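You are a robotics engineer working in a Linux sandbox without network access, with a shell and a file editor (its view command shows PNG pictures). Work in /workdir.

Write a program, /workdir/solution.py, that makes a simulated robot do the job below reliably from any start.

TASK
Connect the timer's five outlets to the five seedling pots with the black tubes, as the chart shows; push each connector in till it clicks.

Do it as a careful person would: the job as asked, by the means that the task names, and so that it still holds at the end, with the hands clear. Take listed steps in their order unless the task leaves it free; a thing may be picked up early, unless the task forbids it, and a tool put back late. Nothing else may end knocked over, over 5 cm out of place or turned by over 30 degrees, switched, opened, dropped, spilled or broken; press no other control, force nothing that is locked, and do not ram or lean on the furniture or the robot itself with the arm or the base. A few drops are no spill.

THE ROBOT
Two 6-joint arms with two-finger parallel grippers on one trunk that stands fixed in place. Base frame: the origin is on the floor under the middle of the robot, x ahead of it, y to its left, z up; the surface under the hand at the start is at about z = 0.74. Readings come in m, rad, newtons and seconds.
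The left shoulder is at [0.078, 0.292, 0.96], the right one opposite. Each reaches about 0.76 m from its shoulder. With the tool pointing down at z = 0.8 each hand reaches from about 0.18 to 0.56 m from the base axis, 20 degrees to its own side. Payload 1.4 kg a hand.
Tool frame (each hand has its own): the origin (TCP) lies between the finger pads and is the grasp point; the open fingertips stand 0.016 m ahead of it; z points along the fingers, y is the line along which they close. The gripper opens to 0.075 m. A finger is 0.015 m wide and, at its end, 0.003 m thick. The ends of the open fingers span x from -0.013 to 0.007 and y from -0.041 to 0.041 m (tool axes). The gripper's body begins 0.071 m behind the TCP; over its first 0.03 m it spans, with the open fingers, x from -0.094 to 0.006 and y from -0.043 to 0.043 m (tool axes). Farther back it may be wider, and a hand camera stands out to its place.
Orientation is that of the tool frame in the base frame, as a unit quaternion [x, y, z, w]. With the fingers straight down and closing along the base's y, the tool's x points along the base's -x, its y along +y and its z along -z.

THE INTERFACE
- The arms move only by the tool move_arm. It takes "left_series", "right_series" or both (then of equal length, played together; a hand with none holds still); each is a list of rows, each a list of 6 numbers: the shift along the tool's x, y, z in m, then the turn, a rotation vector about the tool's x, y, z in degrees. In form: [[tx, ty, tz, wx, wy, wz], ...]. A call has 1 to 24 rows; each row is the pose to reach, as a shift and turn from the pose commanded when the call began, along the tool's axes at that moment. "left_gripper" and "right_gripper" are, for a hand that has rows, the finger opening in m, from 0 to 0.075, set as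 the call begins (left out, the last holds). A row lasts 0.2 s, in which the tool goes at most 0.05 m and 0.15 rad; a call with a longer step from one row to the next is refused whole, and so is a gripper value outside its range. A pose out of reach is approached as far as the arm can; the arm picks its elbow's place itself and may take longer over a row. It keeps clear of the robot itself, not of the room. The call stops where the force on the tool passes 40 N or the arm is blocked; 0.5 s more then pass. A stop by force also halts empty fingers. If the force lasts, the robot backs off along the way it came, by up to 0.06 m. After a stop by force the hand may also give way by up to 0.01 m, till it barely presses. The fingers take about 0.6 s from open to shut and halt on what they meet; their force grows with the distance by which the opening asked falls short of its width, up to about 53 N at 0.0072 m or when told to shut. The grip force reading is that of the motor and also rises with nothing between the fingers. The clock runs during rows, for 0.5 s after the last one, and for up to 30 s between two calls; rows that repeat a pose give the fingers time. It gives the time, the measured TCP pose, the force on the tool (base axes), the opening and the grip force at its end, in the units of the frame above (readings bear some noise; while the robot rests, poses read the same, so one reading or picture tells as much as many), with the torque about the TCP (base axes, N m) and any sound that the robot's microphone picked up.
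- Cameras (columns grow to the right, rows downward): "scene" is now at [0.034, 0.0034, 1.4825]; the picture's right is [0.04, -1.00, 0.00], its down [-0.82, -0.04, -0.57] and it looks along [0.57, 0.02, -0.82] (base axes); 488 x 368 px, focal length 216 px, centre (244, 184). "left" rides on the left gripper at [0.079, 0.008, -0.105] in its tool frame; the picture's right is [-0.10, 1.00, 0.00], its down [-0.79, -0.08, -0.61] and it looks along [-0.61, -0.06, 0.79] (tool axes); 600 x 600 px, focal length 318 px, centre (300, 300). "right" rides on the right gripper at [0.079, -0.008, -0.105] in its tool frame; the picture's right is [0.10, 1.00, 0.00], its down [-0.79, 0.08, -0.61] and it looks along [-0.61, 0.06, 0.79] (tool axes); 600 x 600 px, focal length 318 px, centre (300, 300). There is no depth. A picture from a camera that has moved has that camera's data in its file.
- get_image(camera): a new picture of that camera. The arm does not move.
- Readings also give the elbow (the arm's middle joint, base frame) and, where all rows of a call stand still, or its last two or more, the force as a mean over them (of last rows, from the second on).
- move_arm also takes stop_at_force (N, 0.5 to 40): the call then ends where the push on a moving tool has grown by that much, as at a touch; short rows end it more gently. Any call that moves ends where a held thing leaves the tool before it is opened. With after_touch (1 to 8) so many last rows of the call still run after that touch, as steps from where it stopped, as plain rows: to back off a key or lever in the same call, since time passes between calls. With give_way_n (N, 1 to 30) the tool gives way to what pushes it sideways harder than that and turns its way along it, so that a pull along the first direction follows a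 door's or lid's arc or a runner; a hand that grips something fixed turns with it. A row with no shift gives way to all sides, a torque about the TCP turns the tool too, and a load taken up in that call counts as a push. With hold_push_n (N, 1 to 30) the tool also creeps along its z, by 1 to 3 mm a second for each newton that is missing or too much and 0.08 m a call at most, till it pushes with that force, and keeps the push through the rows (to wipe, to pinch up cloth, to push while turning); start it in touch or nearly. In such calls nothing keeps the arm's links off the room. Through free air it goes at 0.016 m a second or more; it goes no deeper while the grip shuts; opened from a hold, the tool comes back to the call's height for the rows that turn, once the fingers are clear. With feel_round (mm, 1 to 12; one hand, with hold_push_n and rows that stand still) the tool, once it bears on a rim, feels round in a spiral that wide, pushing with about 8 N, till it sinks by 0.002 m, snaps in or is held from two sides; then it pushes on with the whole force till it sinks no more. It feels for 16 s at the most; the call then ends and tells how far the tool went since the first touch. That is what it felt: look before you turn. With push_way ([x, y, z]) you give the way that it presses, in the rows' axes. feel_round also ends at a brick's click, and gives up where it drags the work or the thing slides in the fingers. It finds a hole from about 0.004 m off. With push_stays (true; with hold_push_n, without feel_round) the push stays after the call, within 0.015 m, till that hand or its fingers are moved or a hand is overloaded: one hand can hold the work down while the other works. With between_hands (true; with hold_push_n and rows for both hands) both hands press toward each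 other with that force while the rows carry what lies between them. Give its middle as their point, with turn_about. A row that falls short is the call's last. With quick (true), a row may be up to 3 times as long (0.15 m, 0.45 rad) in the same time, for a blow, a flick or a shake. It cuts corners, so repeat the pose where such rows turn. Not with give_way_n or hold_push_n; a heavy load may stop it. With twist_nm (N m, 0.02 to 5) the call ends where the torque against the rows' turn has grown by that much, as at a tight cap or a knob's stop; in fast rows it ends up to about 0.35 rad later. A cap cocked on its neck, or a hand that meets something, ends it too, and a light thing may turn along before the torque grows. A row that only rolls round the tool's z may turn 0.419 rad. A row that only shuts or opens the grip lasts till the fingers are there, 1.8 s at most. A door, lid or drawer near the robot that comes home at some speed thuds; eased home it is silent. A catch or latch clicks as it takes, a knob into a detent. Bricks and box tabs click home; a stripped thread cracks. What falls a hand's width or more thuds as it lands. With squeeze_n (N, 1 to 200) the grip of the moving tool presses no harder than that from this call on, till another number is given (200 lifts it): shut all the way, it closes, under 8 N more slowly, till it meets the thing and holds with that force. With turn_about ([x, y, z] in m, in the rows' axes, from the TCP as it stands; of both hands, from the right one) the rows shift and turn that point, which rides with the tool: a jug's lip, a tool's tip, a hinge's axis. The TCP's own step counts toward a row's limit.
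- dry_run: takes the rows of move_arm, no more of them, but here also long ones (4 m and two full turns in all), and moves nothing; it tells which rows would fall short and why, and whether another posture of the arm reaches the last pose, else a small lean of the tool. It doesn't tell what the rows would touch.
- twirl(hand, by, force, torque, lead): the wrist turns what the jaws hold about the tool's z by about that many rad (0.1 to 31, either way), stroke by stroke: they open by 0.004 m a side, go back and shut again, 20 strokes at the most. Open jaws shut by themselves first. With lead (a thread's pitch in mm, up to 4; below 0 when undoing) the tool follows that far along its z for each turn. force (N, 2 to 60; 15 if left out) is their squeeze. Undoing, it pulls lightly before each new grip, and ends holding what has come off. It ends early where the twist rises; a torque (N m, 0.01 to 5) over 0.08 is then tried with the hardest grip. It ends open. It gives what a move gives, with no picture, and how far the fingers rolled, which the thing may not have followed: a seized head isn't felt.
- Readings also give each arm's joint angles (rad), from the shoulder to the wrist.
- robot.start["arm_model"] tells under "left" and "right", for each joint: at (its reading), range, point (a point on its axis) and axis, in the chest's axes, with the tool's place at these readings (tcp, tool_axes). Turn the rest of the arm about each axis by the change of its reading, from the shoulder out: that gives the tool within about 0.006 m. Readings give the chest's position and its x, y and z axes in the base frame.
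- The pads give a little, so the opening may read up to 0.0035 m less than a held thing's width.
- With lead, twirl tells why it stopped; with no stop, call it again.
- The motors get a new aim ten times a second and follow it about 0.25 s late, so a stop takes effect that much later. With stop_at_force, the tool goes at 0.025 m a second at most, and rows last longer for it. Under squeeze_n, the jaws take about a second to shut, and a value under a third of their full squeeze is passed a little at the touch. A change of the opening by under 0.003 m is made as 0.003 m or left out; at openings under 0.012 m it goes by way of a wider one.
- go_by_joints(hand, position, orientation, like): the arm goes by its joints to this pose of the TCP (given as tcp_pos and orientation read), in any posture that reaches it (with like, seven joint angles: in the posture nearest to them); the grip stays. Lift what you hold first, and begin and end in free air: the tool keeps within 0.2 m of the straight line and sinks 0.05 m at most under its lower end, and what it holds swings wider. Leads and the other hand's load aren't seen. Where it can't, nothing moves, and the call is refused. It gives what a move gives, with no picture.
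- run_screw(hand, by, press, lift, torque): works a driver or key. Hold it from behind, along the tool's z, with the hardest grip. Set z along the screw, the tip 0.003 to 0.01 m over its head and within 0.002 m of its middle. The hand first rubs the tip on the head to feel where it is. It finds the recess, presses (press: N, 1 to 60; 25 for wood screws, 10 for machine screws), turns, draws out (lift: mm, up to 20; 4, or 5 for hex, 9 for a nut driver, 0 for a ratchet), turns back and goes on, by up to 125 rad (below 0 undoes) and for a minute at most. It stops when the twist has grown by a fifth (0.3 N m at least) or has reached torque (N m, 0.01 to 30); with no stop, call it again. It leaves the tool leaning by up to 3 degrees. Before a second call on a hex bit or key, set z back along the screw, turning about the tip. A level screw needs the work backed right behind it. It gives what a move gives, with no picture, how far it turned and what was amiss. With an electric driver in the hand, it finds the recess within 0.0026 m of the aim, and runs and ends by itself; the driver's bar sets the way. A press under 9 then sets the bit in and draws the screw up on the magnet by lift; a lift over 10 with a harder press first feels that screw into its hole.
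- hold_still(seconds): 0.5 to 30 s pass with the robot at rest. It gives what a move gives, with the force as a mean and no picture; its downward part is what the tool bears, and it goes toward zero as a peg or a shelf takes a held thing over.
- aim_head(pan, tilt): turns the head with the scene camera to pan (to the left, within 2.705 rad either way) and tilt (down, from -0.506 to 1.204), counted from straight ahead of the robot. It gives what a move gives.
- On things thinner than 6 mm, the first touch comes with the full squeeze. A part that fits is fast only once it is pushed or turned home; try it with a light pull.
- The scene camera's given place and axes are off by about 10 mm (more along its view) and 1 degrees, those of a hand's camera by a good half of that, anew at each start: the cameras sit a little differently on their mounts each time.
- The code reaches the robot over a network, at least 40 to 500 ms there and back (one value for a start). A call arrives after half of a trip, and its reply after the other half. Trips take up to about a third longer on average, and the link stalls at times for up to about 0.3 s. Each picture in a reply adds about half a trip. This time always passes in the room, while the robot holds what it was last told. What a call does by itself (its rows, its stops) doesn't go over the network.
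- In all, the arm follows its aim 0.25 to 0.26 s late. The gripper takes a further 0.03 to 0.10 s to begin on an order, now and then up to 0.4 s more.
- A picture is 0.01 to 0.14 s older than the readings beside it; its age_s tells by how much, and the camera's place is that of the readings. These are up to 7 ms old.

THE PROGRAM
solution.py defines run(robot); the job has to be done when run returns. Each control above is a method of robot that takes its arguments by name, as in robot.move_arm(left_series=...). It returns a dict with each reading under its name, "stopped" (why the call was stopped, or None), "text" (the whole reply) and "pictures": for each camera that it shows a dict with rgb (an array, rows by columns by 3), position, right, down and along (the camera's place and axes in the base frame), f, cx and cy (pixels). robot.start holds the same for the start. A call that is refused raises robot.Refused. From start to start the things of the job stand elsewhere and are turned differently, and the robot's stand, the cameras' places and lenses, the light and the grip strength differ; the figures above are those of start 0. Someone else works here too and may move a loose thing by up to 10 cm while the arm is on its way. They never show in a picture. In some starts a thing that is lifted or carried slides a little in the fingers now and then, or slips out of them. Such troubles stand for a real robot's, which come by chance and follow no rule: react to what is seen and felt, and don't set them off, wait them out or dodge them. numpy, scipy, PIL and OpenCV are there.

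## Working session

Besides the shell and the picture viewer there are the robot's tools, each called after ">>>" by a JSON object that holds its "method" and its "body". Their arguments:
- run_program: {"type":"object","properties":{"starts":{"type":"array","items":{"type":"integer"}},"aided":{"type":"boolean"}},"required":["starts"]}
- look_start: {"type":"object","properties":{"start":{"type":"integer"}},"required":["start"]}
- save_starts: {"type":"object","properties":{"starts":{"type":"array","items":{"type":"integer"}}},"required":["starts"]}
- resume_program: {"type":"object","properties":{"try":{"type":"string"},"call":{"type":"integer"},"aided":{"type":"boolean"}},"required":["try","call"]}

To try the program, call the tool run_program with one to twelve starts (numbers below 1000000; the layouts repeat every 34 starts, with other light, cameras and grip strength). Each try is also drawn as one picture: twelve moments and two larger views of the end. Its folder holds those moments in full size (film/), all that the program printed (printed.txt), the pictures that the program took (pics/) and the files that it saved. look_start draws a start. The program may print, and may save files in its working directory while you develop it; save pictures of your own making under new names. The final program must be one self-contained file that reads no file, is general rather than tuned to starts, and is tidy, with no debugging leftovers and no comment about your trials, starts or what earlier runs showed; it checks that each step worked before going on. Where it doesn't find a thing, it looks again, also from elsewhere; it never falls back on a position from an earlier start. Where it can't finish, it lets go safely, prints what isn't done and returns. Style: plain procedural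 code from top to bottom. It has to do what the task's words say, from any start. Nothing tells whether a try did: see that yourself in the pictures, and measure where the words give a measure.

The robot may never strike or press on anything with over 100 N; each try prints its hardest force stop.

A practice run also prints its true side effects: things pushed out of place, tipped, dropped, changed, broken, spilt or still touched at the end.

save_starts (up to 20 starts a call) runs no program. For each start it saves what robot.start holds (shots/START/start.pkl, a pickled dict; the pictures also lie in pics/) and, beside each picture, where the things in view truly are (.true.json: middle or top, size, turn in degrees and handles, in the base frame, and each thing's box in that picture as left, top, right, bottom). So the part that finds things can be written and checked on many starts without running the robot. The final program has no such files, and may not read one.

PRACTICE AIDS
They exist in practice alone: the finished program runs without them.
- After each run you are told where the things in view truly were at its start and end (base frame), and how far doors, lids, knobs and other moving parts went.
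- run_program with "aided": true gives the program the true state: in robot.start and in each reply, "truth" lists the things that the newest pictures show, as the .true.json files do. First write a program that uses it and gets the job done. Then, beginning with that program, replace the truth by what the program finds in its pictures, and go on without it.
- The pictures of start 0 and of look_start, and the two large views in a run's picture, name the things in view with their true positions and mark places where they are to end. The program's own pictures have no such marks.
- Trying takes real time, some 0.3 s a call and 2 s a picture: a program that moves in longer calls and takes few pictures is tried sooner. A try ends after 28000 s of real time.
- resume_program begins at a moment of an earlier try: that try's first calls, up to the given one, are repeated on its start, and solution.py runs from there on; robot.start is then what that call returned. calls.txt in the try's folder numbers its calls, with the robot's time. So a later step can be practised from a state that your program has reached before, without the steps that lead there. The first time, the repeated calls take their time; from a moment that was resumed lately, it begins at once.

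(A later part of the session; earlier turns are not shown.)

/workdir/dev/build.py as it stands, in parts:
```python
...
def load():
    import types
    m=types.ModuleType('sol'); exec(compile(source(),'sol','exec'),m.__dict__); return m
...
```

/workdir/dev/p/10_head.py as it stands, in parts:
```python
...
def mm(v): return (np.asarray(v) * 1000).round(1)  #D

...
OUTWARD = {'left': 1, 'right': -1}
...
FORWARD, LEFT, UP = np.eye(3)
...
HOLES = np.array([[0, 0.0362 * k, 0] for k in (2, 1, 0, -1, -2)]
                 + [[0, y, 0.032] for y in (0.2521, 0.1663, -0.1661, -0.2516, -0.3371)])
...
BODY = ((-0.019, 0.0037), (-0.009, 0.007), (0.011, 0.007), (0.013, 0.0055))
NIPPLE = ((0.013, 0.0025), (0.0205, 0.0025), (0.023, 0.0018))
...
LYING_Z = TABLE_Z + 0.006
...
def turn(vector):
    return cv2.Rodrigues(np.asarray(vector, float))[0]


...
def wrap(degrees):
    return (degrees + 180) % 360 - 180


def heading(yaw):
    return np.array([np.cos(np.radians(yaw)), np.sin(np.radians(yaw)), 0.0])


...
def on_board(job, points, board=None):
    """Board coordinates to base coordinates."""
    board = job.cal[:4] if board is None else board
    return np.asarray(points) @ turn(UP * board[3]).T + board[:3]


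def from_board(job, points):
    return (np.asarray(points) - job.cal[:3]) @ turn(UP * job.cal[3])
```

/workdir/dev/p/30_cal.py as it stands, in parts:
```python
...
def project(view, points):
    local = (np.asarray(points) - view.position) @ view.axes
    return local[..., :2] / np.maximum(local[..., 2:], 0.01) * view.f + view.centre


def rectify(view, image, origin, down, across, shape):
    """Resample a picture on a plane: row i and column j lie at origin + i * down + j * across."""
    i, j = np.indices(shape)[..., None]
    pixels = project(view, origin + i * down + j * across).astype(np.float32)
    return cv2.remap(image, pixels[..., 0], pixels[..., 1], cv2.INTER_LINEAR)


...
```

View /workdir/tmp/a.png

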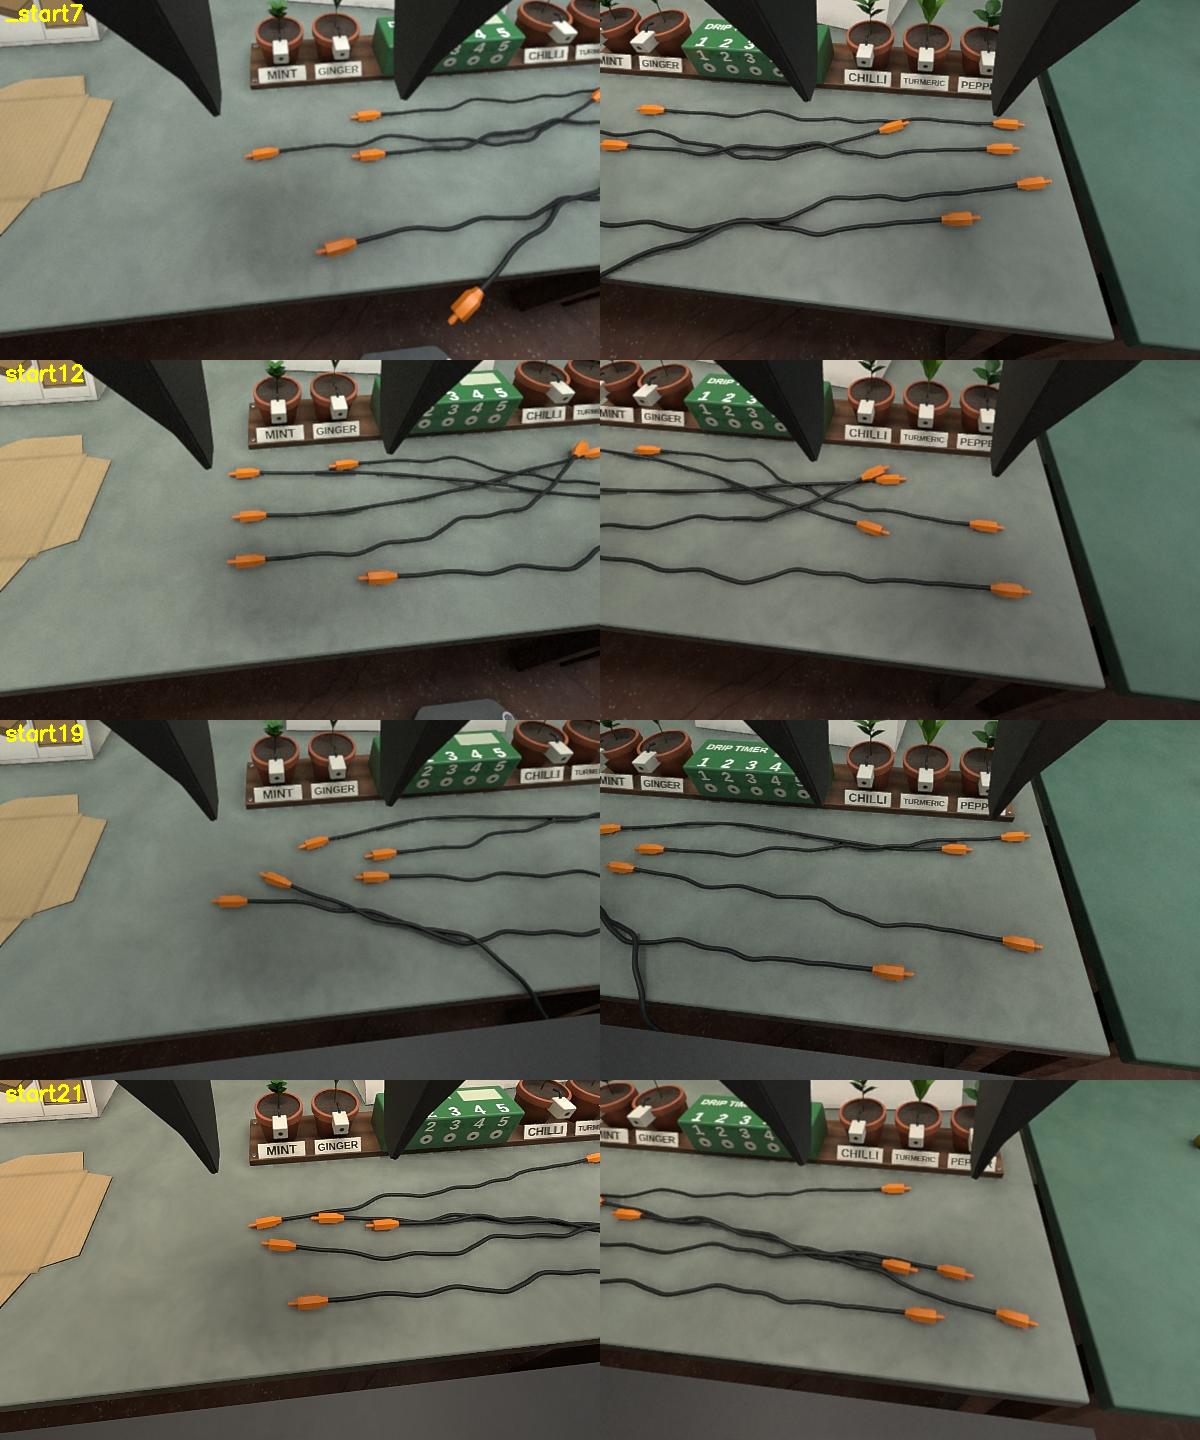

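```bash
cd /workdir && ls runs/007_start0/pics/*.png | tail -12; ls runs/008_start0/pics/*.png | tail; cat runs/007_start0/calls.txt | tail -22 | cut -c1-120
```

```text
runs/007_start0/pics/006_right.png
runs/007_start0/pics/012_right.png
runs/007_start0/pics/015_right.png
runs/007_start0/pics/017_right.png
runs/007_start0/pics/020_right.png
runs/007_start0/pics/028_right.png
runs/007_start0/pics/029_scene.png
runs/007_start0/pics/036_right.png
runs/007_start0/pics/039_right.png
runs/007_start0/pics/041_right.png
runs/007_start0/pics/043_right.png
runs/007_start0/pics/046_scene.png
runs/008_start0/pics/053_right.png
runs/008_start0/pics/056_right.png
runs/008_start0/pics/058_right.png
runs/008_start0/pics/060_right.png
runs/008_start0/pics/063_right.png
runs/008_start0/pics/066_right.png
runs/008_start0/pics/068_right.png
runs/008_start0/pics/071_right.png
runs/008_start0/pics/073_right.png
runs/008_start0/pics/075_right.png
18 18.3 s move_arm
19 20.1 s move_arm
20 21.1 s move_arm
21 22.1 s move_arm
22 23.1 s move_arm
23 24.1 s move_arm
24 24.4 s get_image
25 24.8 s get_image
26 25.9 s move_arm
27 26.9 s move_arm
28 28.0 s move_arm
29 28.9 s move_arm
30 29.9 s move_arm
31 30.2 s get_image
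32 49.1 s move_arm
33 49.4 s get_image
34 50.7 s move_arm
35 51.0 s get_image
36 52.3 s move_arm
37 52.6 s get_image
38 56.2 s move_arm
39 56.4 s get_image
```

```bash
cd /workdir && python3 - <<'E'
from PIL import Image
import numpy as np
fs=['runs/007_start0/pics/017_right.png','runs/007_start0/pics/020_right.png','runs/007_start0/pics/028_right.png','runs/007_start0/pics/036_right.png','runs/008_start0/pics/053_right.png','runs/008_start0/pics/060_right.png']
ims=[Image.open(f).convert('RGB').crop((220,160,380,340)).rotate(180).resize((480,540),Image.BICUBIC) for f in fs]
a=np.vstack([np.hstack([np.array(i) for i in ims[:3]]),np.hstack([np.array(i) for i in ims[3:]])])
Image.fromarray(a).save('tmp/a.png')
E
```

```text
(no output)
```

View /workdir/tmp/a.png

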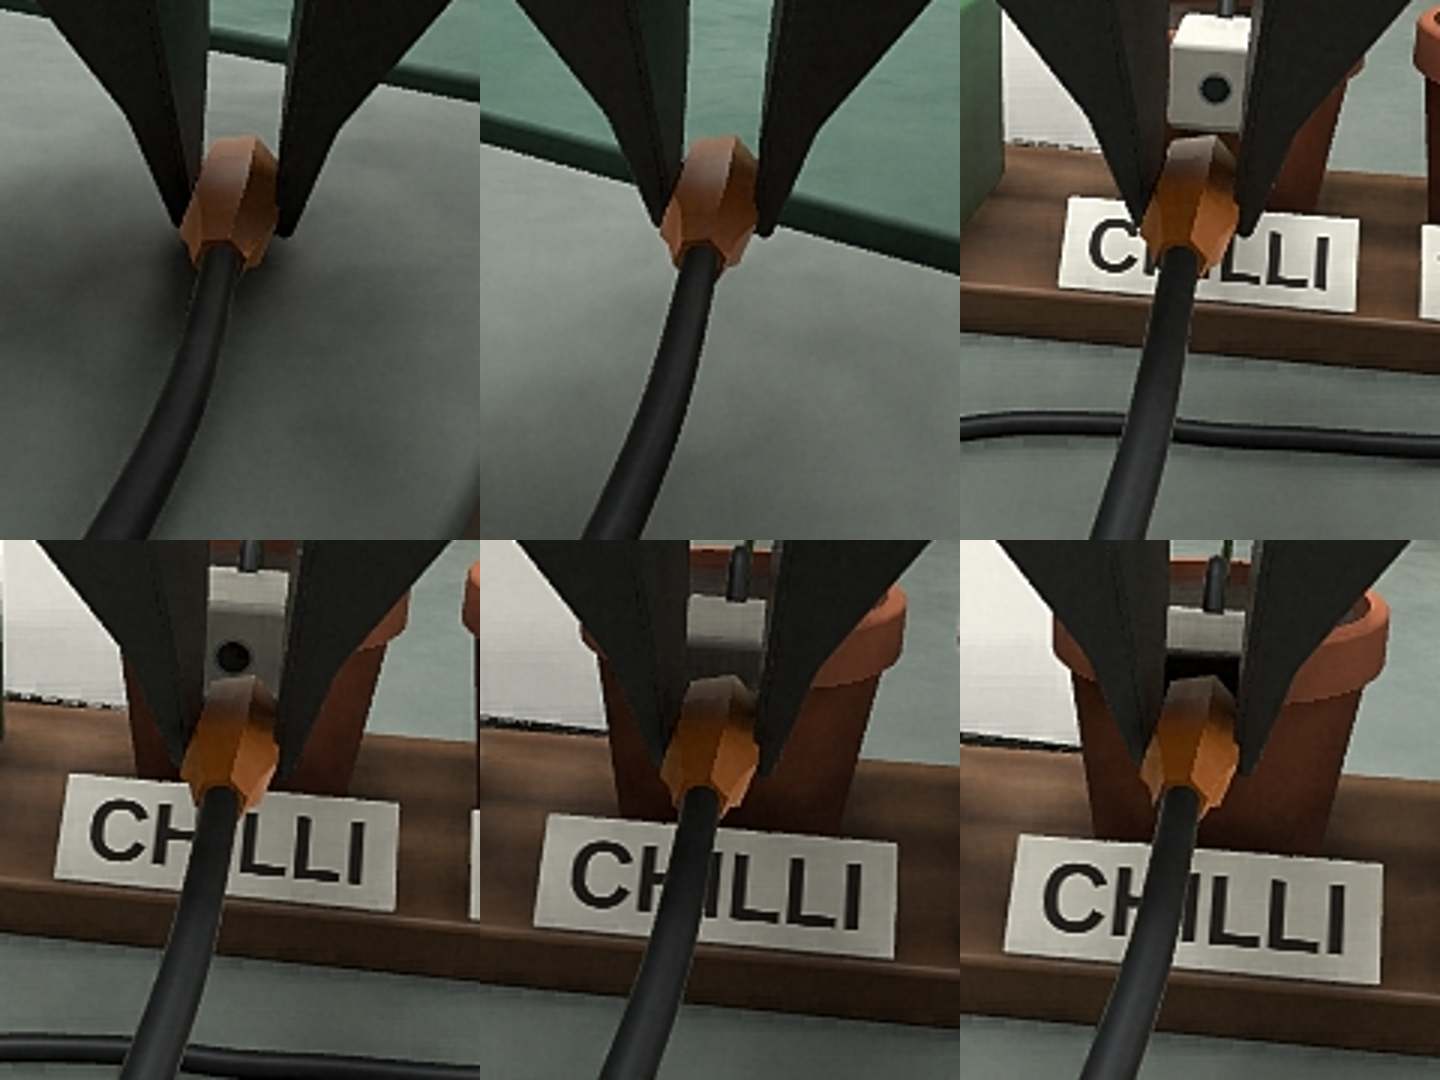

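```bash
cd /workdir && cat > tmp/t5.py <<'E'
import sys,pickle,numpy as np,cv2,glob
sys.path.insert(0,'/workdir/dev'); import build; S=build.load()
from types import SimpleNamespace as NS
for d in sorted(glob.glob('runs/01[45]_*')):
    keep,cal,cov=pickle.load(open(d+'/keep.pkl','rb')); job=NS(cal=cal)
    out=d[-7:]
    for v in keep['top']:
        rgb=v.rgb.astype(np.float32)
        o=S.rectify(v,rgb,S.on_board(job,[-0.02,0.24*S.OUTWARD[v.arm.side]+0.15,-0.029]),-S.FORWARD*.001,-S.LEFT*.001,(240,300)).reshape(-1,3)
        t=np.median(o,0); m=(o[:,0]-o[:,2]>70)&(o[:,2]<0.35*o[:,0])
        dk=o[o.sum(1)<np.percentile(o.sum(1),3)]
        noise=np.std(rgb[100:200,200:400]-cv2.medianBlur(v.rgb,3)[100:200,200:400])
        out+='  T%s O%s Olo%s D%s n%.1f'%(t.astype(int),np.median(o[m],0).astype(int),np.percentile(o[m][:,0],10).astype(int),np.median(dk,0).astype(int),noise)
    print(out)
E
python3 tmp/t5.py
```

```text
start10  T[110 111  97] O[172  91  34] Olo124 D[36 35 30] n2.1  T[107 106  93] O[171  91  34] Olo122 D[45 44 38] n1.8
start33  T[111 116 105] O[177  99  38] Olo135 D[38 39 34] n3.1  T[121 121 110] O[196 104  41] Olo152 D[46 44 41] n1.3
_start0  T[129 139 132] O[196 113  45] Olo145 D[46 51 49] n2.6  T[133 140 131] O[201 115  46] Olo147 D[31 33 30] n8.3
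start12  T[125 131 120] O[193 108  41] Olo141 D[43 45 42] n2.0  T[115 117 106] O[187 103  40] Olo138 D[38 38 35] n2.5
start13  T[91 95 89] O[144  79  30] Olo111 D[31 32 30] n2.2  T[117 118 110] O[197 105  42] Olo141 D[37 36 34] n2.9
start19  T[107 114 104] O[173  96  36] Olo132 D[37 39 36] n1.9  T[108 115 105] O[180 101  40] Olo132 D[29 32 29] n3.7
_start2  T[93 92 81] O[141  75  26] Olo107 D[32 31 27] n1.4  T[87 88 76] O[142  75  26] Olo106 D[26 26 22] n1.9
start21  T[128 127 111] O[187 100  39] Olo137 D[41 37 31] n5.2  T[126 128 114] O[188 103  40] Olo135 D[38 37 33] n2.8
start23  T[130 132 118] O[201 109  41] Olo147 D[51 51 46] n1.8  T[126 119 103] O[188  95  37] Olo139 D[48 43 36] n2.2
start24  T[101 107 107] O[157  86  35] Olo119 D[34 37 39] n1.9  T[118 124 115] O[185 103  43] Olo136 D[44 46 44] n1.6
start26  T[107 109  98] O[171  93  35] Olo123 D[40 40 36] n2.6  T[123 123 107] O[199 106  41] Olo148 D[35 34 29] n4.6
start27  T[100 104  95] O[152  84  31] Olo116 D[31 30 27] n1.7  T[129 119 102] O[207 104  40] Olo154 D[45 39 32] n1.9
start31  T[108 105  89] O[174  89  32] Olo122 D[45 42 34] n1.2  T[108 109  95] O[177  96  35] Olo132 D[33 34 29] n2.6
_start7  T[128 137 128] O[201 114  47] Olo153 D[53 56 53] n1.4  T[116 122 113] O[186 105  42] Olo140 D[35 37 34] n3.6
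```

```bash
cd /workdir && cat > dev/p/40_see.py <<'E'
# ---------------------------------------------------------------- seeing connectors

def classify(view):
    """Adds for each pixel its share of orange, and how lit it is: a dark one may be a tube or finger in front."""
    rgb = view.rgb / view.arm.gray
    orange = (rgb[..., 0] - rgb[..., 2]) / 1.24
    total = rgb[..., 2] + 0.64 * orange
    view.orange = np.clip(orange / np.maximum(total, 0.3), 0, 1).astype(np.float32)
    view.lit = np.clip((total - 0.35) / 0.35, 0, 1).astype(np.float32)
    return view


def connector_axes(yaw, pitch=0.0):
    return Rotation.from_euler('ZY', [yaw, -pitch], degrees=True).as_matrix()


def silhouette(view, centre, axes, pixels, roll=0.0):
    """Signed distance of pixels from a connector's outline."""
    angles = np.radians(roll + np.arange(0, 360, 60))
    distance = np.inf
    for rings in (BODY, NIPPLE):
        points = np.array([[station, radius * np.cos(a), radius * np.sin(a)] for station, radius in rings for a in angles])
        corners = project(view, centre + points @ axes.T)
        corners = corners[cv2.convexHull(corners.astype(np.float32), returnPoints=False)[:, 0]]
        normals = (np.roll(corners, -1, 0) - corners)[:, ::-1] * [1, -1]
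        normals /= np.linalg.norm(normals, axis=1)[:, None] + 1e-9
        distance = np.minimum(distance, (pixels @ normals.T - np.sum(normals * corners, axis=1)).max(1))
    return distance


def fit_connector(view, centre, axes, spread, roll=0.0):
    """Fit the outline to the picture. spread: how far it may shift along (m) and turn about (rad) its own axes."""
    middle = project(view, centre)
    reach = 0.036 * view.f / max((centre - view.position) @ view.axes[:, 2], 0.08) + 4
    low, high = np.clip([middle - reach, middle + reach], 0, 599).astype(int)
    pixels = np.mgrid[low[0]:high[0] + 1, low[1]:high[1] + 1].reshape(2, -1).T
    pixels = pixels[silhouette(view, centre, axes, pixels, roll) < 0.3 * reach]
    orange, lit = view.orange[pixels[:, 1], pixels[:, 0]], view.lit[pixels[:, 1], pixels[:, 0]]

    def pose(p):
        return centre + axes @ (p * spread)[:3], axes @ turn([0, *(p * spread)[3:]])

    def inside(p):
        return 0.5 - 0.5 * np.tanh(silhouette(view, *pose(p), pixels, roll) / 1.1)

    best = least_squares(lambda p: np.r_[(inside(p) - orange) * lit, p], np.full(5, 1e-3), method='lm',
                         xtol=1e-3, ftol=1e-3, diff_step=None, max_nfev=120).x
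    mask = inside(best)
    centre, axes = pose(best)
    area = max(mask.sum(), 150e-6 * (view.f / np.linalg.norm(centre - view.position)) ** 2)
    return SimpleNamespace(
        centre=centre, axes=axes, yaw=np.degrees(np.arctan2(axes[1, 0], axes[0, 0])), pixels=pixels[mask > 0.05],
        score=np.sum(mask * lit * (2 * orange - 1)) / area, distance=np.linalg.norm(centre - view.position), side=view.arm.side)


def darkness(view, centre, axes, stations, offsets):
    """The dark share of a grid of places round a connector."""
    points = np.array([[s, o, -0.002] for s in stations for o in offsets])
    pixels = np.clip(project(view, centre + points @ axes.T).round(), 0, 599).astype(int)
    return 1 - view.lit[pixels[:, 1], pixels[:, 0]].mean()


def find_connectors(job, view, near=None):
    """The connectors that lie free in front of the board, or only those within a few centimetres of a place."""
    view, step = classify(view), 0.0015
    origin, shape = (np.r_[job.cal[:2] + [0.15, 0.68], LYING_Z], (400, 860)) if near is None else \
        (np.r_[near[:2] + 0.075, LYING_Z], (100, 100))
    for h in job.plugged:
        ends = project(view, on_board(job, HOLES[h] + [[0.004, 0, 0], [-0.03, 0, 0]])).round().astype(int)
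        width = 0.02 * view.f / np.linalg.norm(on_board(job, HOLES[h]) - view.position)
        cv2.line(view.lit, tuple(map(int, ends[0])), tuple(map(int, ends[1])), 0, int(width) + 2)
    top = rectify(view, view.lit * (2 * view.orange - 1), origin, -FORWARD * step, -LEFT * step, shape)
    i, j = -step * (np.indices((31, 31)) - 15)
    scores = []
    for yaw in range(0, 180, 15):
        along, across = np.abs(i * heading(yaw)[0] + j * heading(yaw)[1]), np.abs(j * heading(yaw)[0] - i * heading(yaw)[1])
        body, flanks = (along < 0.014) & (across < 0.0055), (along < 0.014) & (np.abs(across - 0.0115) < 0.0025)
        scores.append(cv2.filter2D(top, -1, body / body.sum() - 0.3 * flanks / flanks.sum()))
    best, found = np.max(scores, axis=0), []
    peaks = np.argwhere((best > 0.4) & (best == cv2.dilate(best, np.ones((7, 7)))))
    for row, column in sorted(peaks, key=lambda peak: -best[tuple(peak)])[:40]:
        centre, yaw = origin - step * np.array([row, column, 0]), 15 * np.argmax([s[row, column] for s in scores])
        x, y, _ = from_board(job, centre)
        if (x > -0.002 and -0.4 < y < 0.31) or darkness(view, centre + 0.002 * UP, np.eye(3), [-0.003, 0, 0.003], [0]) > 0.9:
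            continue
        fits = [fit_connector(view, centre, connector_axes(yaw + flip), [0.01, 0.01, 0.005, 0.1, 0.4]) for flip in (0, 180)]
        fit = max(fits, key=lambda f: f.score + 0.3 * darkness(view, f.centre, f.axes, [-0.022, -0.025, -0.028], [0]))
        if fit.score > 0.42:
            fit.clutter = darkness(view, fit.centre, fit.axes, np.linspace(-0.012, 0.012, 7), [-0.017, -0.012, 0, 0.012, 0.017])
            view.lit[fit.pixels[:, 1], fit.pixels[:, 0]] = 0
            found.append(fit)
    return found


def merge(sightings):
    """One entry for each connector, from the nearer and clearer view."""
    merged = []
    for new in sorted(sightings, key=lambda c: c.distance / c.score):
        if all(old.side == new.side or np.linalg.norm((old.centre - new.centre)[:2]) > 0.025 for old in merged):
            merged.append(new)
    return merged


E
cat > tmp/t6.py <<'E'
import sys,pickle,numpy as np,cv2,glob,time
sys.path.insert(0,'/workdir/dev'); import build; S=build.load()
from types import SimpleNamespace as NS
for d in sorted(glob.glob('runs/01[45]_*')):
    keep,cal,cov=pickle.load(open(d+'/keep.pkl','rb')); job=NS(cal=cal,plugged=set())
    al=[]; t0=time.time(); tr=[]
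    for v in keep['top']:
        v.rgb=v.rgb.astype(np.float32)
        v.arm.gray=np.median(S.rectify(v,v.rgb,S.on_board(job,[-0.02,0.24*S.OUTWARD[v.arm.side]+0.15,-0.029]),-S.FORWARD*.004,-S.LEFT*.004,(60,75)),axis=(0,1))
        al+=S.find_connectors(job,v)
        tr+=[t for t in (v.truth or []) if 'connector' in t['name']]
    m=S.merge(al)
    print(d[-7:],len(al),len(m),'%.1fs'%(time.time()-t0),'scores',np.round(sorted(c.score for c in m)[:3],2),'dz',S.mm([c.centre[2]-0.746 for c in m]).round(0))
    if tr:
        P=np.array([t['middle'] for t in tr]); 
        e=[]
        for c in m:
            k=np.linalg.norm(P-c.centre,axis=1).argmin(); e.append([*S.mm(c.centre-P[k])[:2],S.wrap(c.yaw-90-tr[k]['turn_deg'])])
        e=np.array(e); print('     mean',e.mean(0).round(1),'max dev',np.abs(e-e.mean(0)).max(0).round(1))
E
python3 - <<'E'
import pickle,sys
sys.path.insert(0,'/workdir/dev')
keep,cal,cov=pickle.load(open('/workdir/runs/015_start0/keep.pkl','rb'))
print(keep['top'][0].truth[1])
E
```

```text
{'name': 'tube connector', 'centre': [0.294, 0.263, 0.746], 'size': [0.014, 0.012, 0.042], 'yaw': 0.0, 'tilt': 90, 'foot_top_z': [0.74, 0.752]}
```

```bash
cd /workdir && sed -i "s/t\['middle'\]/t['centre']/; s/\['turn_deg'\]/['yaw']/" tmp/t6.py && python3 tmp/t6.py
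```

```text
start10 12 10 0.5s scores [0.57 0.58 0.62] dz [ 2.  2.  0.  2.  1.  2. -0. -0. -1.  2.]
     mean [-0.4 -2.   0. ] max dev [2.3 1.4 1.7]
start33 11 9 0.5s scores [0.61 0.63 0.65] dz [ 1.  2.  0.  1.  0. -1.  1.  1.  1.]
     mean [-6.8  3.3  1.2] max dev [4.3 1.9 1.7]
_start0 10 10 0.5s scores [0.6  0.61 0.62] dz [ 2.  1.  1.  1.  0. -0. -0. -0.  1.  0.]
     mean [-5.4  3.8  0.8] max dev [3.4 1.7 1.4]
start12 11 9 0.5s scores [0.61 0.61 0.67] dz [10.  2.  1.  1.  1. -0. -1.  1.  0.]
     mean [-9.8 -2.  18.5] max dev [  4.9   6.5 148.5]
start13 11 10 0.5s scores [0.59 0.61 0.67] dz [ 1.  3.  2.  0.  2.  1.  1. -0.  1. -1.]
     mean [5.6 1.9 1. ] max dev [0.9 1.4 4.3]
start19 12 9 0.5s scores [0.65 0.68 0.69] dz [1. 1. 0. 0. 1. 2. 1. 1. 1.]
     mean [-3.7 -0.7 -0.3] max dev [1.6 1.2 1. ]
_start2 11 10 0.5s scores [0.62 0.66 0.68] dz [2. 2. 1. 3. 2. 1. 1. 0. 2. 2.]
     mean [ 8.  -2.2 -0.7] max dev [2.5 1.4 1.1]
start21 12 10 0.5s scores [0.6  0.63 0.64] dz [ 3.  1.  1.  1.  1. -0. -0. -0.  0.  1.]
     mean [ 4.5  0.2 -0.5] max dev [  1.9   1.4 179. ]
start23 13 10 0.5s scores [0.64 0.65 0.66] dz [ 3.  0.  1.  1.  1. -0.  1.  1.  1.  1.]
     mean [-0.2  1.4  0.9] max dev [3.8 1.8 1.9]
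start24 11 10 0.5s scores [0.54 0.6  0.62] dz [ 2.  0.  0.  2.  2.  2. -0. -1. -2.  1.]
     mean [-2.4  0.9  0.2] max dev [  2.4   1.5 179.1]
start26 11 10 0.5s scores [0.66 0.66 0.66] dz [1. 1. 2. 0. 0. 1. 1. 1. 1. 1.]
     mean [12.5  0.4  1.1] max dev [3.8 1.6 1. ]
start27 12 10 0.5s scores [0.63 0.65 0.67] dz [1. 2. 2. 0. 2. 2. 1. 2. 1. 1.]
     mean [ 8.6 14.1  1.7] max dev [11.1  6.9  2.1]
start31 12 10 0.5s scores [0.61 0.64 0.67] dz [ 1.  2.  1.  1.  1.  2.  2. -0.  1.  0.]
     mean [ 9.4 -3.7 -0.2] max dev [6.4 2.5 1.8]
_start7 13 10 0.5s scores [0.56 0.64 0.65] dz [ 3.  2. -0. 11.  1.  1.  0.  1. -1.  1.]
     mean [-17.    0.3 -17.7] max dev [  3.   10.4 161. ]
```

```bash
cd /workdir && cat > dev/draw.py <<'E'
import sys,pickle,numpy as np,cv2
sys.path.insert(0,'/workdir/dev'); import build; S=build.load()
from types import SimpleNamespace as NS
from PIL import Image
def outline(v,fits,box=None,k=4,roll=0,label=True):
    x0,y0,x1,y1=box or (0,0,600,600)
    im=cv2.resize(np.clip(v.rgb,0,255).astype(np.uint8)[y0:y1,x0:x1],None,fx=k,fy=k,interpolation=cv2.INTER_CUBIC)
    a=np.radians(roll+np.arange(0,360,60))
    for f in fits:
        for rings in (S.BODY,S.NIPPLE):
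            p=np.array([[s,r*np.cos(t),r*np.sin(t)] for s,r in rings for t in a])
            c=(S.project(v,f.centre+p@f.axes.T)-[x0,y0]+0.5)*k-0.5
            cv2.polylines(im,[(cv2.convexHull(c.astype(np.float32))*16).astype(np.int32)],True,(0,255,255),1,cv2.LINE_AA,4)
    return np.ascontiguousarray(im[::-1,::-1])
def around(v,p,r):
    c=np.clip(S.project(v,p).round().astype(int),r,600-r); return (c[0]-r,c[1]-r,c[0]+r,c[1]+r)
def sheet(ims,cols,path='/workdir/tmp/a.png'):
    h=max(i.shape[0] for i in ims); w=max(i.shape[1] for i in ims); rows=-(-len(ims)//cols)
    out=np.zeros((rows*h,cols*w,3),np.uint8)
    for n,i in enumerate(ims): out[n//cols*h:n//cols*h+i.shape[0],n%cols*w:n%cols*w+i.shape[1]]=i
    Image.fromarray(out).save(path)
E
cat > tmp/t7.py <<'E'
import sys; sys.path.insert(0,'/workdir/dev')
from draw import *
ims=[]
for d,side,p in [('015_start12',1,[0.44,-0.06,0.746]),('015_start7',0,[0.21,0.082,0.735]),('015_start0',0,[0.34,0.31,0.746]),('015_start21',1,[0.3,-0.33,0.746])]:
    keep,cal,cov=pickle.load(open('runs/'+d+'/keep.pkl','rb')); job=NS(cal=cal,plugged=set())
    v=keep['top'][side]; v.rgb=v.rgb.astype(np.float32)
    v.arm.gray=np.median(S.rectify(v,v.rgb,S.on_board(job,[-0.02,0.24*S.OUTWARD[v.arm.side]+0.15,-0.029]),-S.FORWARD*.004,-S.LEFT*.004,(60,75)),axis=(0,1))
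    f=S.find_connectors(job,v)
    ims.append(outline(v,f,around(v,p,45),4))
    print([(S.mm(c.centre).round(0),round(c.yaw),round(c.score,2),round(c.clutter,2)) for c in f if np.linalg.norm(c.centre-p)<0.05])
sheet(ims,4)
E
python3 tmp/t7.py
```

```text
[(array([433., -64., 756.]), 85, np.float64(0.84), np.float32(0.0))]
[(array([208.,  93., 757.]), -60, np.float64(0.64), np.float32(0.75))]
[(array([332., 308., 748.]), 90, np.float64(0.71), np.float32(0.04)), (array([347., 316., 747.]), 100, np.float64(0.65), np.float32(0.39))]
[(array([ 256., -333.,  746.]), -91, np.float64(0.64), np.float32(0.01)), (array([ 305., -367.,  746.]), -97, np.float64(0.63), np.float32(0.01)), (array([ 305., -302.,  749.]), -98, np.float64(0.73), np.float32(0.25))]
```

View /workdir/tmp/a.png

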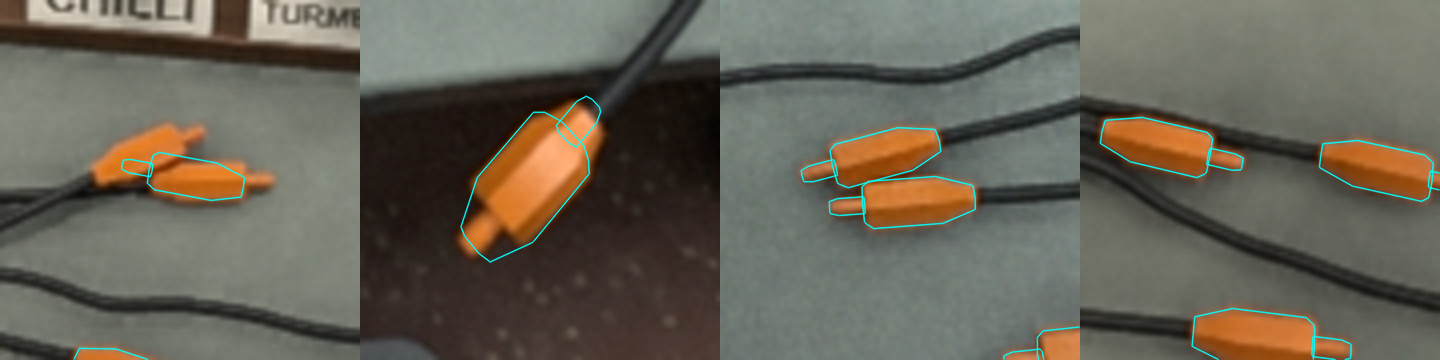

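```bash
cd /workdir && cat > dev/p/40_see.py <<'E'
# ---------------------------------------------------------------- seeing connectors

def classify(view):
    """Adds for each pixel its share of orange, how lit it is, and its weight: a dark one may be a tube in front."""
    rgb = view.rgb / view.arm.gray
    orange = (rgb[..., 0] - rgb[..., 2]) / 1.24
    total = rgb[..., 2] + 0.64 * orange
    view.orange = np.clip(orange / np.maximum(total, 0.6), 0, 1).astype(np.float32)
    view.lit = np.clip((total - 0.35) / 0.35, 0, 1).astype(np.float32)
    view.weight = np.maximum(view.lit, 0.4)
    return view


def connector_axes(yaw, pitch=0.0):
    return Rotation.from_euler('ZY', [yaw, -pitch], degrees=True).as_matrix()


def silhouette(view, centre, axes, pixels, roll=0.0):
    """Signed distance of pixels from a connector's outline."""
    angles = np.radians(roll + np.arange(0, 360, 60))
    distance = np.inf
    for rings in (BODY, NIPPLE):
        points = np.array([[station, radius * np.cos(a), radius * np.sin(a)] for station, radius in rings for a in angles])
        corners = project(view, centre + points @ axes.T)
        corners = corners[cv2.convexHull(corners.astype(np.float32), returnPoints=False)[:, 0]]
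        normals = (np.roll(corners, -1, 0) - corners)[:, ::-1] * [1, -1]
        normals /= np.linalg.norm(normals, axis=1)[:, None] + 1e-9
        distance = np.minimum(distance, (pixels @ normals.T - np.sum(normals * corners, axis=1)).max(1))
    return distance


def fit_connector(view, centre, axes, spread, roll=0.0):
    """Fit the outline to the picture. spread: how far it may shift along (m) and pitch and yaw about (rad) its own axes."""
    middle = project(view, centre)
    scale = view.f / max(np.linalg.norm(centre - view.position), 0.08)
    low, high = np.clip([middle - 0.05 * scale, middle + 0.05 * scale], 0, 599).astype(int)
    pixels = np.mgrid[low[0]:high[0] + 1, low[1]:high[1] + 1].reshape(2, -1).T
    pixels = pixels[silhouette(view, centre, axes, pixels, roll) < 0.009 * scale + 2]
    orange, weight = view.orange[pixels[:, 1], pixels[:, 0]], view.weight[pixels[:, 1], pixels[:, 0]]

    def pose(p):
        return centre + axes @ (p * spread)[:3], axes @ turn([0, *(p * spread)[3:]])

    def misfit(p):
        return np.r_[(0.5 - 0.5 * np.tanh(silhouette(view, *pose(p), pixels, roll) / 1.1) - orange) * weight, p]

    centre, axes = pose(least_squares(misfit, np.full(5, 1e-3), method='lm', xtol=1e-3, ftol=1e-3, max_nfev=120).x)
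    distance = silhouette(view, centre, axes, pixels, roll)
    inside, border = distance < 0, (distance > 0.7) & (distance < 0.7 + 0.003 * scale)
    return SimpleNamespace(
        centre=centre, axes=axes, yaw=np.degrees(np.arctan2(axes[1, 0], axes[0, 0])), pixels=pixels[distance < 1],
        score=np.sum(weight * (2 * orange - 1) * inside) / max(inside.sum(), 150e-6 * scale ** 2),
        spill=np.sum((weight * orange)[border]) / max(border.sum(), 1), distance=view.f / scale, side=view.arm.side)


def sample(view, image, connector, stations, offsets):
    """The mean of a picture over a grid of places along and beside a connector."""
    points = np.array([[s, o, -0.002] for s in stations for o in offsets])
    pixels = np.clip(project(view, connector.centre + points @ connector.axes.T).round(), 0, 599).astype(int)
    return image[pixels[:, 1], pixels[:, 0]].mean()


def orange_bars(view, origin, shape, step=0.0015):
    """Places and directions of connector-sized orange bars on the table, the clearest first."""
    top = rectify(view, view.weight * (2 * view.orange - 1), origin, -FORWARD * step, -LEFT * step, shape)
    grid = -step * (np.moveaxis(np.indices((31, 31)), 0, 2) - 15)
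    scores = []
    for yaw in range(0, 180, 15):
        along, across = np.abs(grid @ heading(yaw)[:2]), np.abs(grid @ heading(yaw + 90)[:2])
        body, flanks = (along < 0.014) & (across < 0.0055), (along < 0.014) & (np.abs(across - 0.0115) < 0.0025)
        scores.append(cv2.filter2D(top, -1, body / body.sum() - 0.3 * flanks / flanks.sum()))
    best = np.max(scores, axis=0)
    peaks = sorted(np.argwhere((best > 0.4) & (best == cv2.dilate(best, np.ones((9, 9))))), key=lambda peak: -best[tuple(peak)])
    return [(origin - step * np.array([i, j, 0]), 15 * np.argmax([s[i, j] for s in scores])) for i, j in peaks]


def find_connectors(job, view, near=None):
    """The connectors that lie free in front of the board, or only those within a few centimetres of a place."""
    classify(view)
    origin, shape = (job.cal[:2] + [0.15, 0.68], (400, 860)) if near is None else (near[:2] + 0.075, (100, 100))
    for h in job.plugged:
        ends = project(view, on_board(job, HOLES[h] + [[0.004, 0, 0], [-0.03, 0, 0]])).round().astype(int)
        width = 0.02 * view.f / np.linalg.norm(on_board(job, HOLES[h]) - view.position)
        cv2.line(view.weight, tuple(map(int, ends[0])), tuple(map(int, ends[1])), 0, int(width) + 2)
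    found = []
    for _ in range(2):
        for centre, yaw in orange_bars(view, np.r_[origin, LYING_Z], shape):
            x, y, _ = from_board(job, centre)
            column, row = np.clip(project(view, centre).round(), 0, 599).astype(int)
            if (x > -0.002 and -0.4 < y < 0.31) or view.weight[row, column] == 0:
                continue
            fits = [fit_connector(view, centre + shift * heading(way), connector_axes(way), [0.01, 0.01, 0.005, 0.12, 0.4])
                    for way in (yaw, yaw + 180) for shift in (-0.002, 0.008)]
            fit = max(fits, key=lambda f: f.score - 2 * f.spill - 0.2 * sample(view, view.lit, f, [-0.022, -0.025, -0.028], [0]))
            if fit.score > 0.35:
                fit.clutter = fit.spill + 1 - sample(view, view.lit, fit, np.linspace(-0.012, 0.012, 7), [-0.017, -0.012, 0, 0.012, 0.017])
                view.weight[fit.pixels[:, 1], fit.pixels[:, 0]] = 0
                found.append(fit)
    return found


def merge(sightings):
    """One entry for each connector, from the nearer and clearer view."""
    merged = []
    for new in sorted(sightings, key=lambda c: c.distance / c.score):
        if all(old.side == new.side or np.linalg.norm((old.centre - new.centre)[:2]) > 0.025 for old in merged):
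            merged.append(new)
    return merged


E
python3 tmp/t7.py; python3 tmp/t6.py | grep scores
```

```text
[(array([435., -69., 752.]), -91, np.float64(0.83), np.float64(0.32)), (array([448., -47., 747.]), -55, np.float64(0.72), np.float64(0.14))]
[(array([209.,  90., 752.]), 118, np.float64(0.73), np.float64(0.84))]
[(array([332., 308., 748.]), 89, np.float64(0.77), np.float64(0.23)), (array([347., 316., 747.]), 100, np.float64(0.72), np.float64(0.1))]
[(array([ 256., -334.,  746.]), -91, np.float64(0.7), np.float64(0.08)), (array([ 305., -367.,  746.]), -97, np.float64(0.7), np.float64(0.09)), (array([ 305., -302.,  749.]), -98, np.float64(0.78), np.float64(0.33))]
start10 11 10 1.2s scores [0.62 0.64 0.69] dz [ 3.  2.  2.  1.  2.  2. -0. -0.  2. -1.]
start33 11 9 1.2s scores [0.66 0.7  0.73] dz [ 1.  2.  0.  1.  1.  1. -1.  1.  0.]
_start0 10 10 1.0s scores [0.66 0.67 0.69] dz [ 2.  1.  1.  0.  1. -0.  1. -0. -0.  0.]
start12 13 10 1.3s scores [0.66 0.67 0.72] dz [ 2.  1.  6.  1.  1.  1.  1. -0. -0.  1.]
start13 11 10 1.2s scores [0.65 0.67 0.74] dz [ 1.  2.  3.  1.  2.  1.  1.  1. -0. -1.]
start19 12 9 1.2s scores [0.71 0.74 0.77] dz [1. 1. 0. 1. 1. 2. 2. 2. 0.]
_start2 11 10 1.2s scores [0.68 0.72 0.75] dz [2. 1. 2. 1. 3. 1. 1. 1. 2. 2.]
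start21 12 10 1.2s scores [0.67 0.69 0.7 ] dz [ 1.  3.  1.  2.  0.  2. -0.  0. -0.  1.]
start23 13 10 1.3s scores [0.72 0.73 0.73] dz [ 3.  0.  2.  1.  1. -1.  1.  1.  0.  1.]
start24 11 10 1.2s scores [0.59 0.66 0.68] dz [ 2.  0.  0.  2.  1.  1. -1. -0.  0. -2.]
start26 11 10 1.1s scores [0.72 0.73 0.73] dz [1. 1. 0. 1. 1. 1. 1. 2. 0. 1.]
start27 12 10 1.2s scores [0.69 0.72 0.74] dz [2. 1. 2. 0. 2. 2. 2. 2. 1. 0.]
start31 12 10 1.2s scores [0.68 0.72 0.73] dz [ 1.  0.  3.  2.  1.  1.  2. -0.  1.  0.]
_start7 13 10 1.2s scores [0.61 0.72 0.73] dz [ 3.  2. -0.  6.  0.  1.  0.  1.  0. -1.]
```

View /workdir/tmp/a.png

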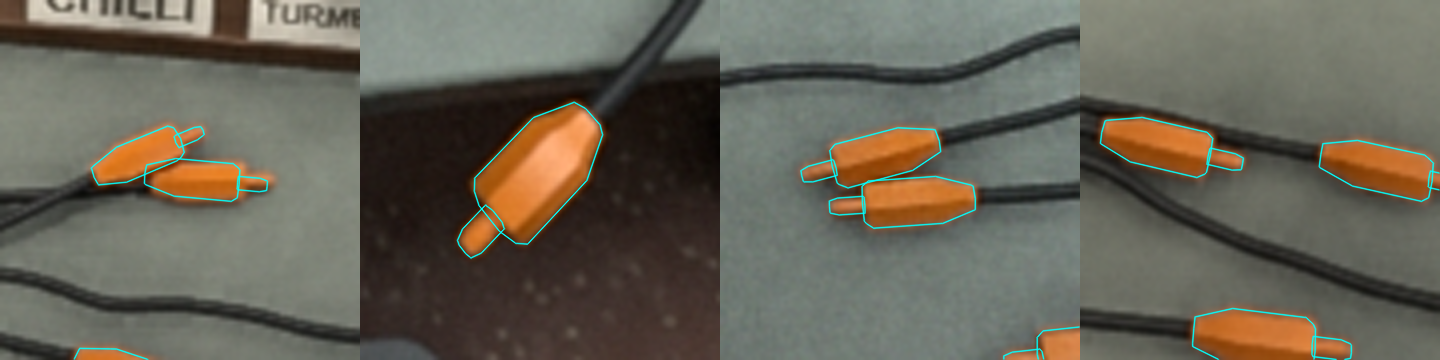

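```bash
cd /workdir && awk '/^def run/,0' runs/013_start0/solution.py | head -70; cut -c1-170 runs/013_start0/log.txt 2>/dev/null | head -60 || head -60 runs/013_start0/printed.txt; ls runs/013_start0
```

```text
def run(robot):
    L = Arm(robot, 'left', [-0.68,2.29,-2.41,3.9,-0.69,-2.41]); R = Arm(robot, 'right', [-0.96, 0.95, -0.56, 1.6, -1.16, 0.36])
    out = []
    def snap(name):
        g = robot.get_image(camera='left'); out.append((name, g['pictures']['left'], {k: v for k, v in R.r.items() if k != 'pictures'}, L.true(), R.true()))
        pickle.dump(out, open('out.pkl', 'wb'))
    to((L, [0.36, 0.10, 1.10], tool_rot(-90, 70), 0.075), (R, [0.36, -0.12, 0.98], tool_rot(0, 0), 0.03), fixes=2); snap('side')
    to((L, [0.36, 0.10, 1.10], tool_rot(-90, 70), 0.075), (R, [0.36, -0.12, 0.98], tool_rot(0, 0), 0.0), fixes=0); snap('side')
    to((L, [0.36, 0.10, 1.10], tool_rot(-90, 70), 0.075), (R, [0.36, -0.10, 0.98], tool_rot(90, 0), 0.03), fixes=2); snap('front')
left 3.7 true [0.3593 0.0994 1.0992] F [-3.1, -1.4, -1.6] open 0.075 0.1 None {}
right 3.7 true [ 0.3588 -0.1207  0.9814] F [-2.9, -2.0, -1.3] open 0.0302 0.0 None {}
left 4.7 true [0.3611 0.1007 1.1003] F [-1.5, -1.4, -2.5] open 0.075 0.0 None {}
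right 4.7 true [ 0.3609 -0.1195  0.9805] F [-1.5, -1.1, -0.8] open 0.0302 0.1 None {}
left 5.8 true [0.3615 0.0993 1.1014] F [-2.6, -1.4, -1.3] open 0.075 0.1 None {}
right 5.8 true [ 0.3608 -0.1188  0.9806] F [1.6, 1.1, 0.7] open 0.0302 0.1 None {}
left 7.7 true [0.3612 0.0994 1.1012] F [0.0, -0.3, 0.4] open 0.075 0.0 None {}
right 7.7 true [ 0.3602 -0.1196  0.9798] F [-0.2, 0.2, 0.5] open 0.0 37.8 None {}
left 11.5 true [0.3612 0.0994 1.1012] F [1.1, -0.1, -0.7] open 0.075 0.0 None {}
right 11.5 true [ 0.3603 -0.1013  0.9766] F [0.8, -0.4, 0.9] open 0.03 0.0 None {}
left 12.7 true [0.3606 0.0998 1.0996] F [-0.4, -0.1, -0.3] open 0.075 0.2 None {}
right 12.7 true [ 0.3598 -0.1006  0.9785] F [-2.2, -1.6, -1.1] open 0.03 0.1 None {}
left 13.7 true [0.3599 0.0999 1.0982] F [1.3, 0.3, 0.4] open 0.075 0.1 None {}
right 13.7 true [ 0.3597 -0.0997  0.9791] F [0.5, 0.6, 0.4] open 0.03 0.1 None {}
calls.txt
film
film.png
log.txt
out.pkl
pics
printed.txt
solution.py
```

```bash
cd /workdir && awk '/^def run/,0' runs/012_start0/solution.py | head -60; cut -c1-190 runs/012_start0/log.txt | tail -32
```

```text
def run(robot):
    r = robot.hold_still(seconds=0.5); robot.start.update(r)
    R = Arm(robot, 'right', [-0.96, 0.95, -0.56, 1.6, -1.16, 0.36])
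    R0 = tool_rot(0, 33); S = np.array([0.504, -0.0764, 0.8071]); off = R0 @ [-0.0011, 0.0011, 0.0097]
    def tip():
        e, B = R.true(); e = e + (np.array(R.r['right_tcp_pos']) - R.fk(R.q())[0])
        return e + B @ R0.T @ (off + [0.023, 0, 0]) - S
    Bc = R.R.copy()
    def place():
        t = np.array([-4, 5, 0]) / 1000
        for k in range(5):
            d = t - tip(); go((R, R.p + d * 0.8, Bc, None))
    def rep(tag, r):
        log('T', tag, (tip() * 1000).round(1), r['right_wrist_force'], 'tilt err', np.degrees(lg(R.true()[1] @ R0.T)).round(1), 'lag', ((R.ik(R.p, R.R) - R.q()) * 1000).round(0), (np.linalg.norm(R.p - r['right_tcp_pos'])).round(3), extra(r))
        return not r['stopped'] and np.abs(tip()[1:]).max() < 0.008
    def ff(F, Fz=0):
        qc = R.ik(p0 + [0.006 + F * 0.0004, 0, 0], B0) + Jm[:3].T @ [F, 0, Fz] / K
        return R.fk(qc)[:2]
    place(); Jm = R.fk(R.q())[2]; p0, B0 = R.p, R.R
    ok = True
    for F, Fz in ((4, 0), (12, -2), (17, -4), (19, -5), (21, -6), (23, -7), (25, -8)):
        r = go((R,) + ff(F, Fz) + (None,), step=0.02)
        if not rep((F, Fz), r): break
    go((R, p0 - [0.012, 0, 0], B0, None), step=0.02); place(); p0, B0 = R.p, R.R
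    for F in (4, 15):
        r = go((R,) + ff(F) + (None,), step=0.02); ok = rep(F, r)
        if not ok: break
    for F in (19, 23, 27):
        if not ok: break
        p, B = ff(F); rows = R.rows(p, B, n=8)
        r = robot.move_arm(right_series=rows, hold_push_n=F, push_way=[float(x) for x in R.R.T @ [1, 0, 0]]); R.r = r; R.p, R.R = p, B; ok = rep('hold%d' % F, r)
    g = robot.get_image(camera='right'); c = conn(g, S); log('T   truth', c['centre'], c['yaw'], c['tilt'])
    r = go((R, p0 - [0.06, 0, 0], B0, None), step=0.02); rep('back', r)
right 35.5 true [ 0.4709 -0.072   0.8146] F [-2.1, -1.7, 0.0] open 0.012 52.9 None {}
right 36.5 true [ 0.4709 -0.072   0.8146] F [-0.5, -2.5, -0.1] open 0.012 53.4 None {}
right 37.7 true [ 0.4774 -0.0741  0.8162] F [-9.1, -2.7, 2.6] open 0.012 52.6 None {}
T (4, 0) [2.6 2.7 1.5] [-9.1, -2.7, 2.6] tilt err [-0.5 -0.3 -0.7] lag [-10.   2. -19. -70.  18.  -6.] 0.026 []
right 39.1 true [ 0.4795 -0.0749  0.8168] F [-12.6, 1.2, 3.2] open 0.012 52.8 None {}
T (12, -2) [4.9 1.4 1.9] [-12.6, 1.2, 3.2] tilt err [-1.  -0.2 -0.9] lag [ -35.    4.  -39. -213.   67.   -8.] 0.072 []
right 40.3 true [ 0.481  -0.0767  0.8162] F [-18.3, -0.8, 4.7] open 0.012 53.1 None {}
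T (17, -4) [6.  0.6 1.9] [-18.3, -0.8, 4.7] tilt err [-1.4  0.2 -1.1] lag [ -48.    4.  -44. -303.   97.  -10.] 0.097 []
right 41.3 true [ 0.4816 -0.0765  0.8168] F [-22.1, -0.7, 5.8] open 0.012 52.7 None {}
T (19, -5) [6.4 0.3 1.7] [-22.1, -0.7, 5.8] tilt err [-1.5  0.1 -0.9] lag [ -55.    9.  -49. -331.  109.   -7.] 0.106 []
right 42.4 true [ 0.482  -0.0767  0.8154] F [-21.2, 0.4, 6.6] open 0.012 53.3 None {}
T (21, -6) [ 6.9 -0.3  0.6] [-21.2, 0.4, 6.6] tilt err [-1.6  0.4 -1.1] lag [ -61.    7.  -48. -366.  121.  -10.] 0.115 []
right 43.4 true [ 0.4818 -0.0771  0.8125] F [-24.4, 0.7, 7.9] open 0.012 53.7 None {}
T (23, -7) [ 7.3 -0.6 -2.1] [-24.4, 0.7, 7.9] tilt err [-1.8  0.6 -1. ] lag [ -68.    5.  -55. -390.  132.   -9.] 0.126 []
right 44.4 true [ 0.4828 -0.0777  0.8131] F [-26.9, -0.8, 7.5] open 0.012 53.0 None {}
T (25, -8) [ 7.8 -1.  -1.8] [-26.9, -0.8, 7.5] tilt err [-1.8  0.5 -1. ] lag [ -73.   10.  -61. -418.  145.   -8.] 0.134 []
right 47.0 true [ 0.4596 -0.0727  0.8042] F [0.6, 0.7, -1.4] open 0.012 53.2 None {}
right 48.0 true [ 0.4633 -0.0719  0.8118] F [-0.2, -0.7, -1.2] open 0.012 52.9 None {}
right 49.0 true [ 0.4702 -0.0697  0.8195] F [-3.1, -0.4, -0.8] open 0.012 52.7 None {}
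right 49.9 true [ 0.4721 -0.0724  0.8196] F [0.1, -0.2, -0.4] open 0.012 53.3 None {}
right 50.9 true [ 0.4731 -0.0706  0.82  ] F [-1.0, 0.3, 0.2] open 0.012 53.0 None {}
right 51.9 true [ 0.4709 -0.0721  0.8155] F [0.2, 1.2, 0.3] open 0.012 53.4 None {}
right 53.1 true [ 0.4773 -0.0745  0.816 ] F [-8.7, -2.8, 1.0] open 0.012 53.2 None {}
T 4 [2.8 1.7 1.3] [-8.7, -2.8, 1.0] tilt err [-0.7 -0.2 -1. ] lag [-13.  -2. -11. -80.  14. -14.] 0.026 []
right 54.9 true [ 0.4809 -0.077   0.8177] F [-19.5, -1.4, 1.1] open 0.012 52.9 None {}
T 15 [ 6.  -0.2  3.1] [-19.5, -1.4, 1.1] tilt err [-1.  -0.3 -1. ] lag [ -44.   -9.  -60. -287.   94.  -10.] 0.105 []
T hold19 [ 7.4 -1.1  3.3] [-24.3, -3.2, 2.7] tilt err [-1.4  1.2 -0.8] lag [ -51.  -26.  -40. -411.  136.   -7.] 0.133 []
T hold23 [ 8.9 -2.   3.3] [-30.1, -2.5, 4.8] tilt err [-1.9  2.3 -0.6] lag [ -60.  -44.  -27. -522.  171.   -2.] 0.161 []
T hold27 [-13.1  -8.   -5. ] [-1.7, -1.0, 0.7] tilt err [-3.5  8.2  0.4] lag [ -73.  -50.  -34. -706.  235.    0.] 0.209 ['stops so far: 1', 'stopped in row 5 (right hand): the arm was block
T   truth [0.482, -0.077, 0.81] -88.0 87
right 65.2 true [ 0.2427 -0.1322  0.8516] F [1.9, 1.5, -0.6] open 0.0118 52.6 None {'stops so far': 1}
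T back [-244.1  -53.2   20.1] [1.9, 1.5, -0.6] tilt err [-13.   38.5  12.2] lag [ -55.  126.   -4. -753.  270.  117.] 0.179 ['stops so far: 1']
```

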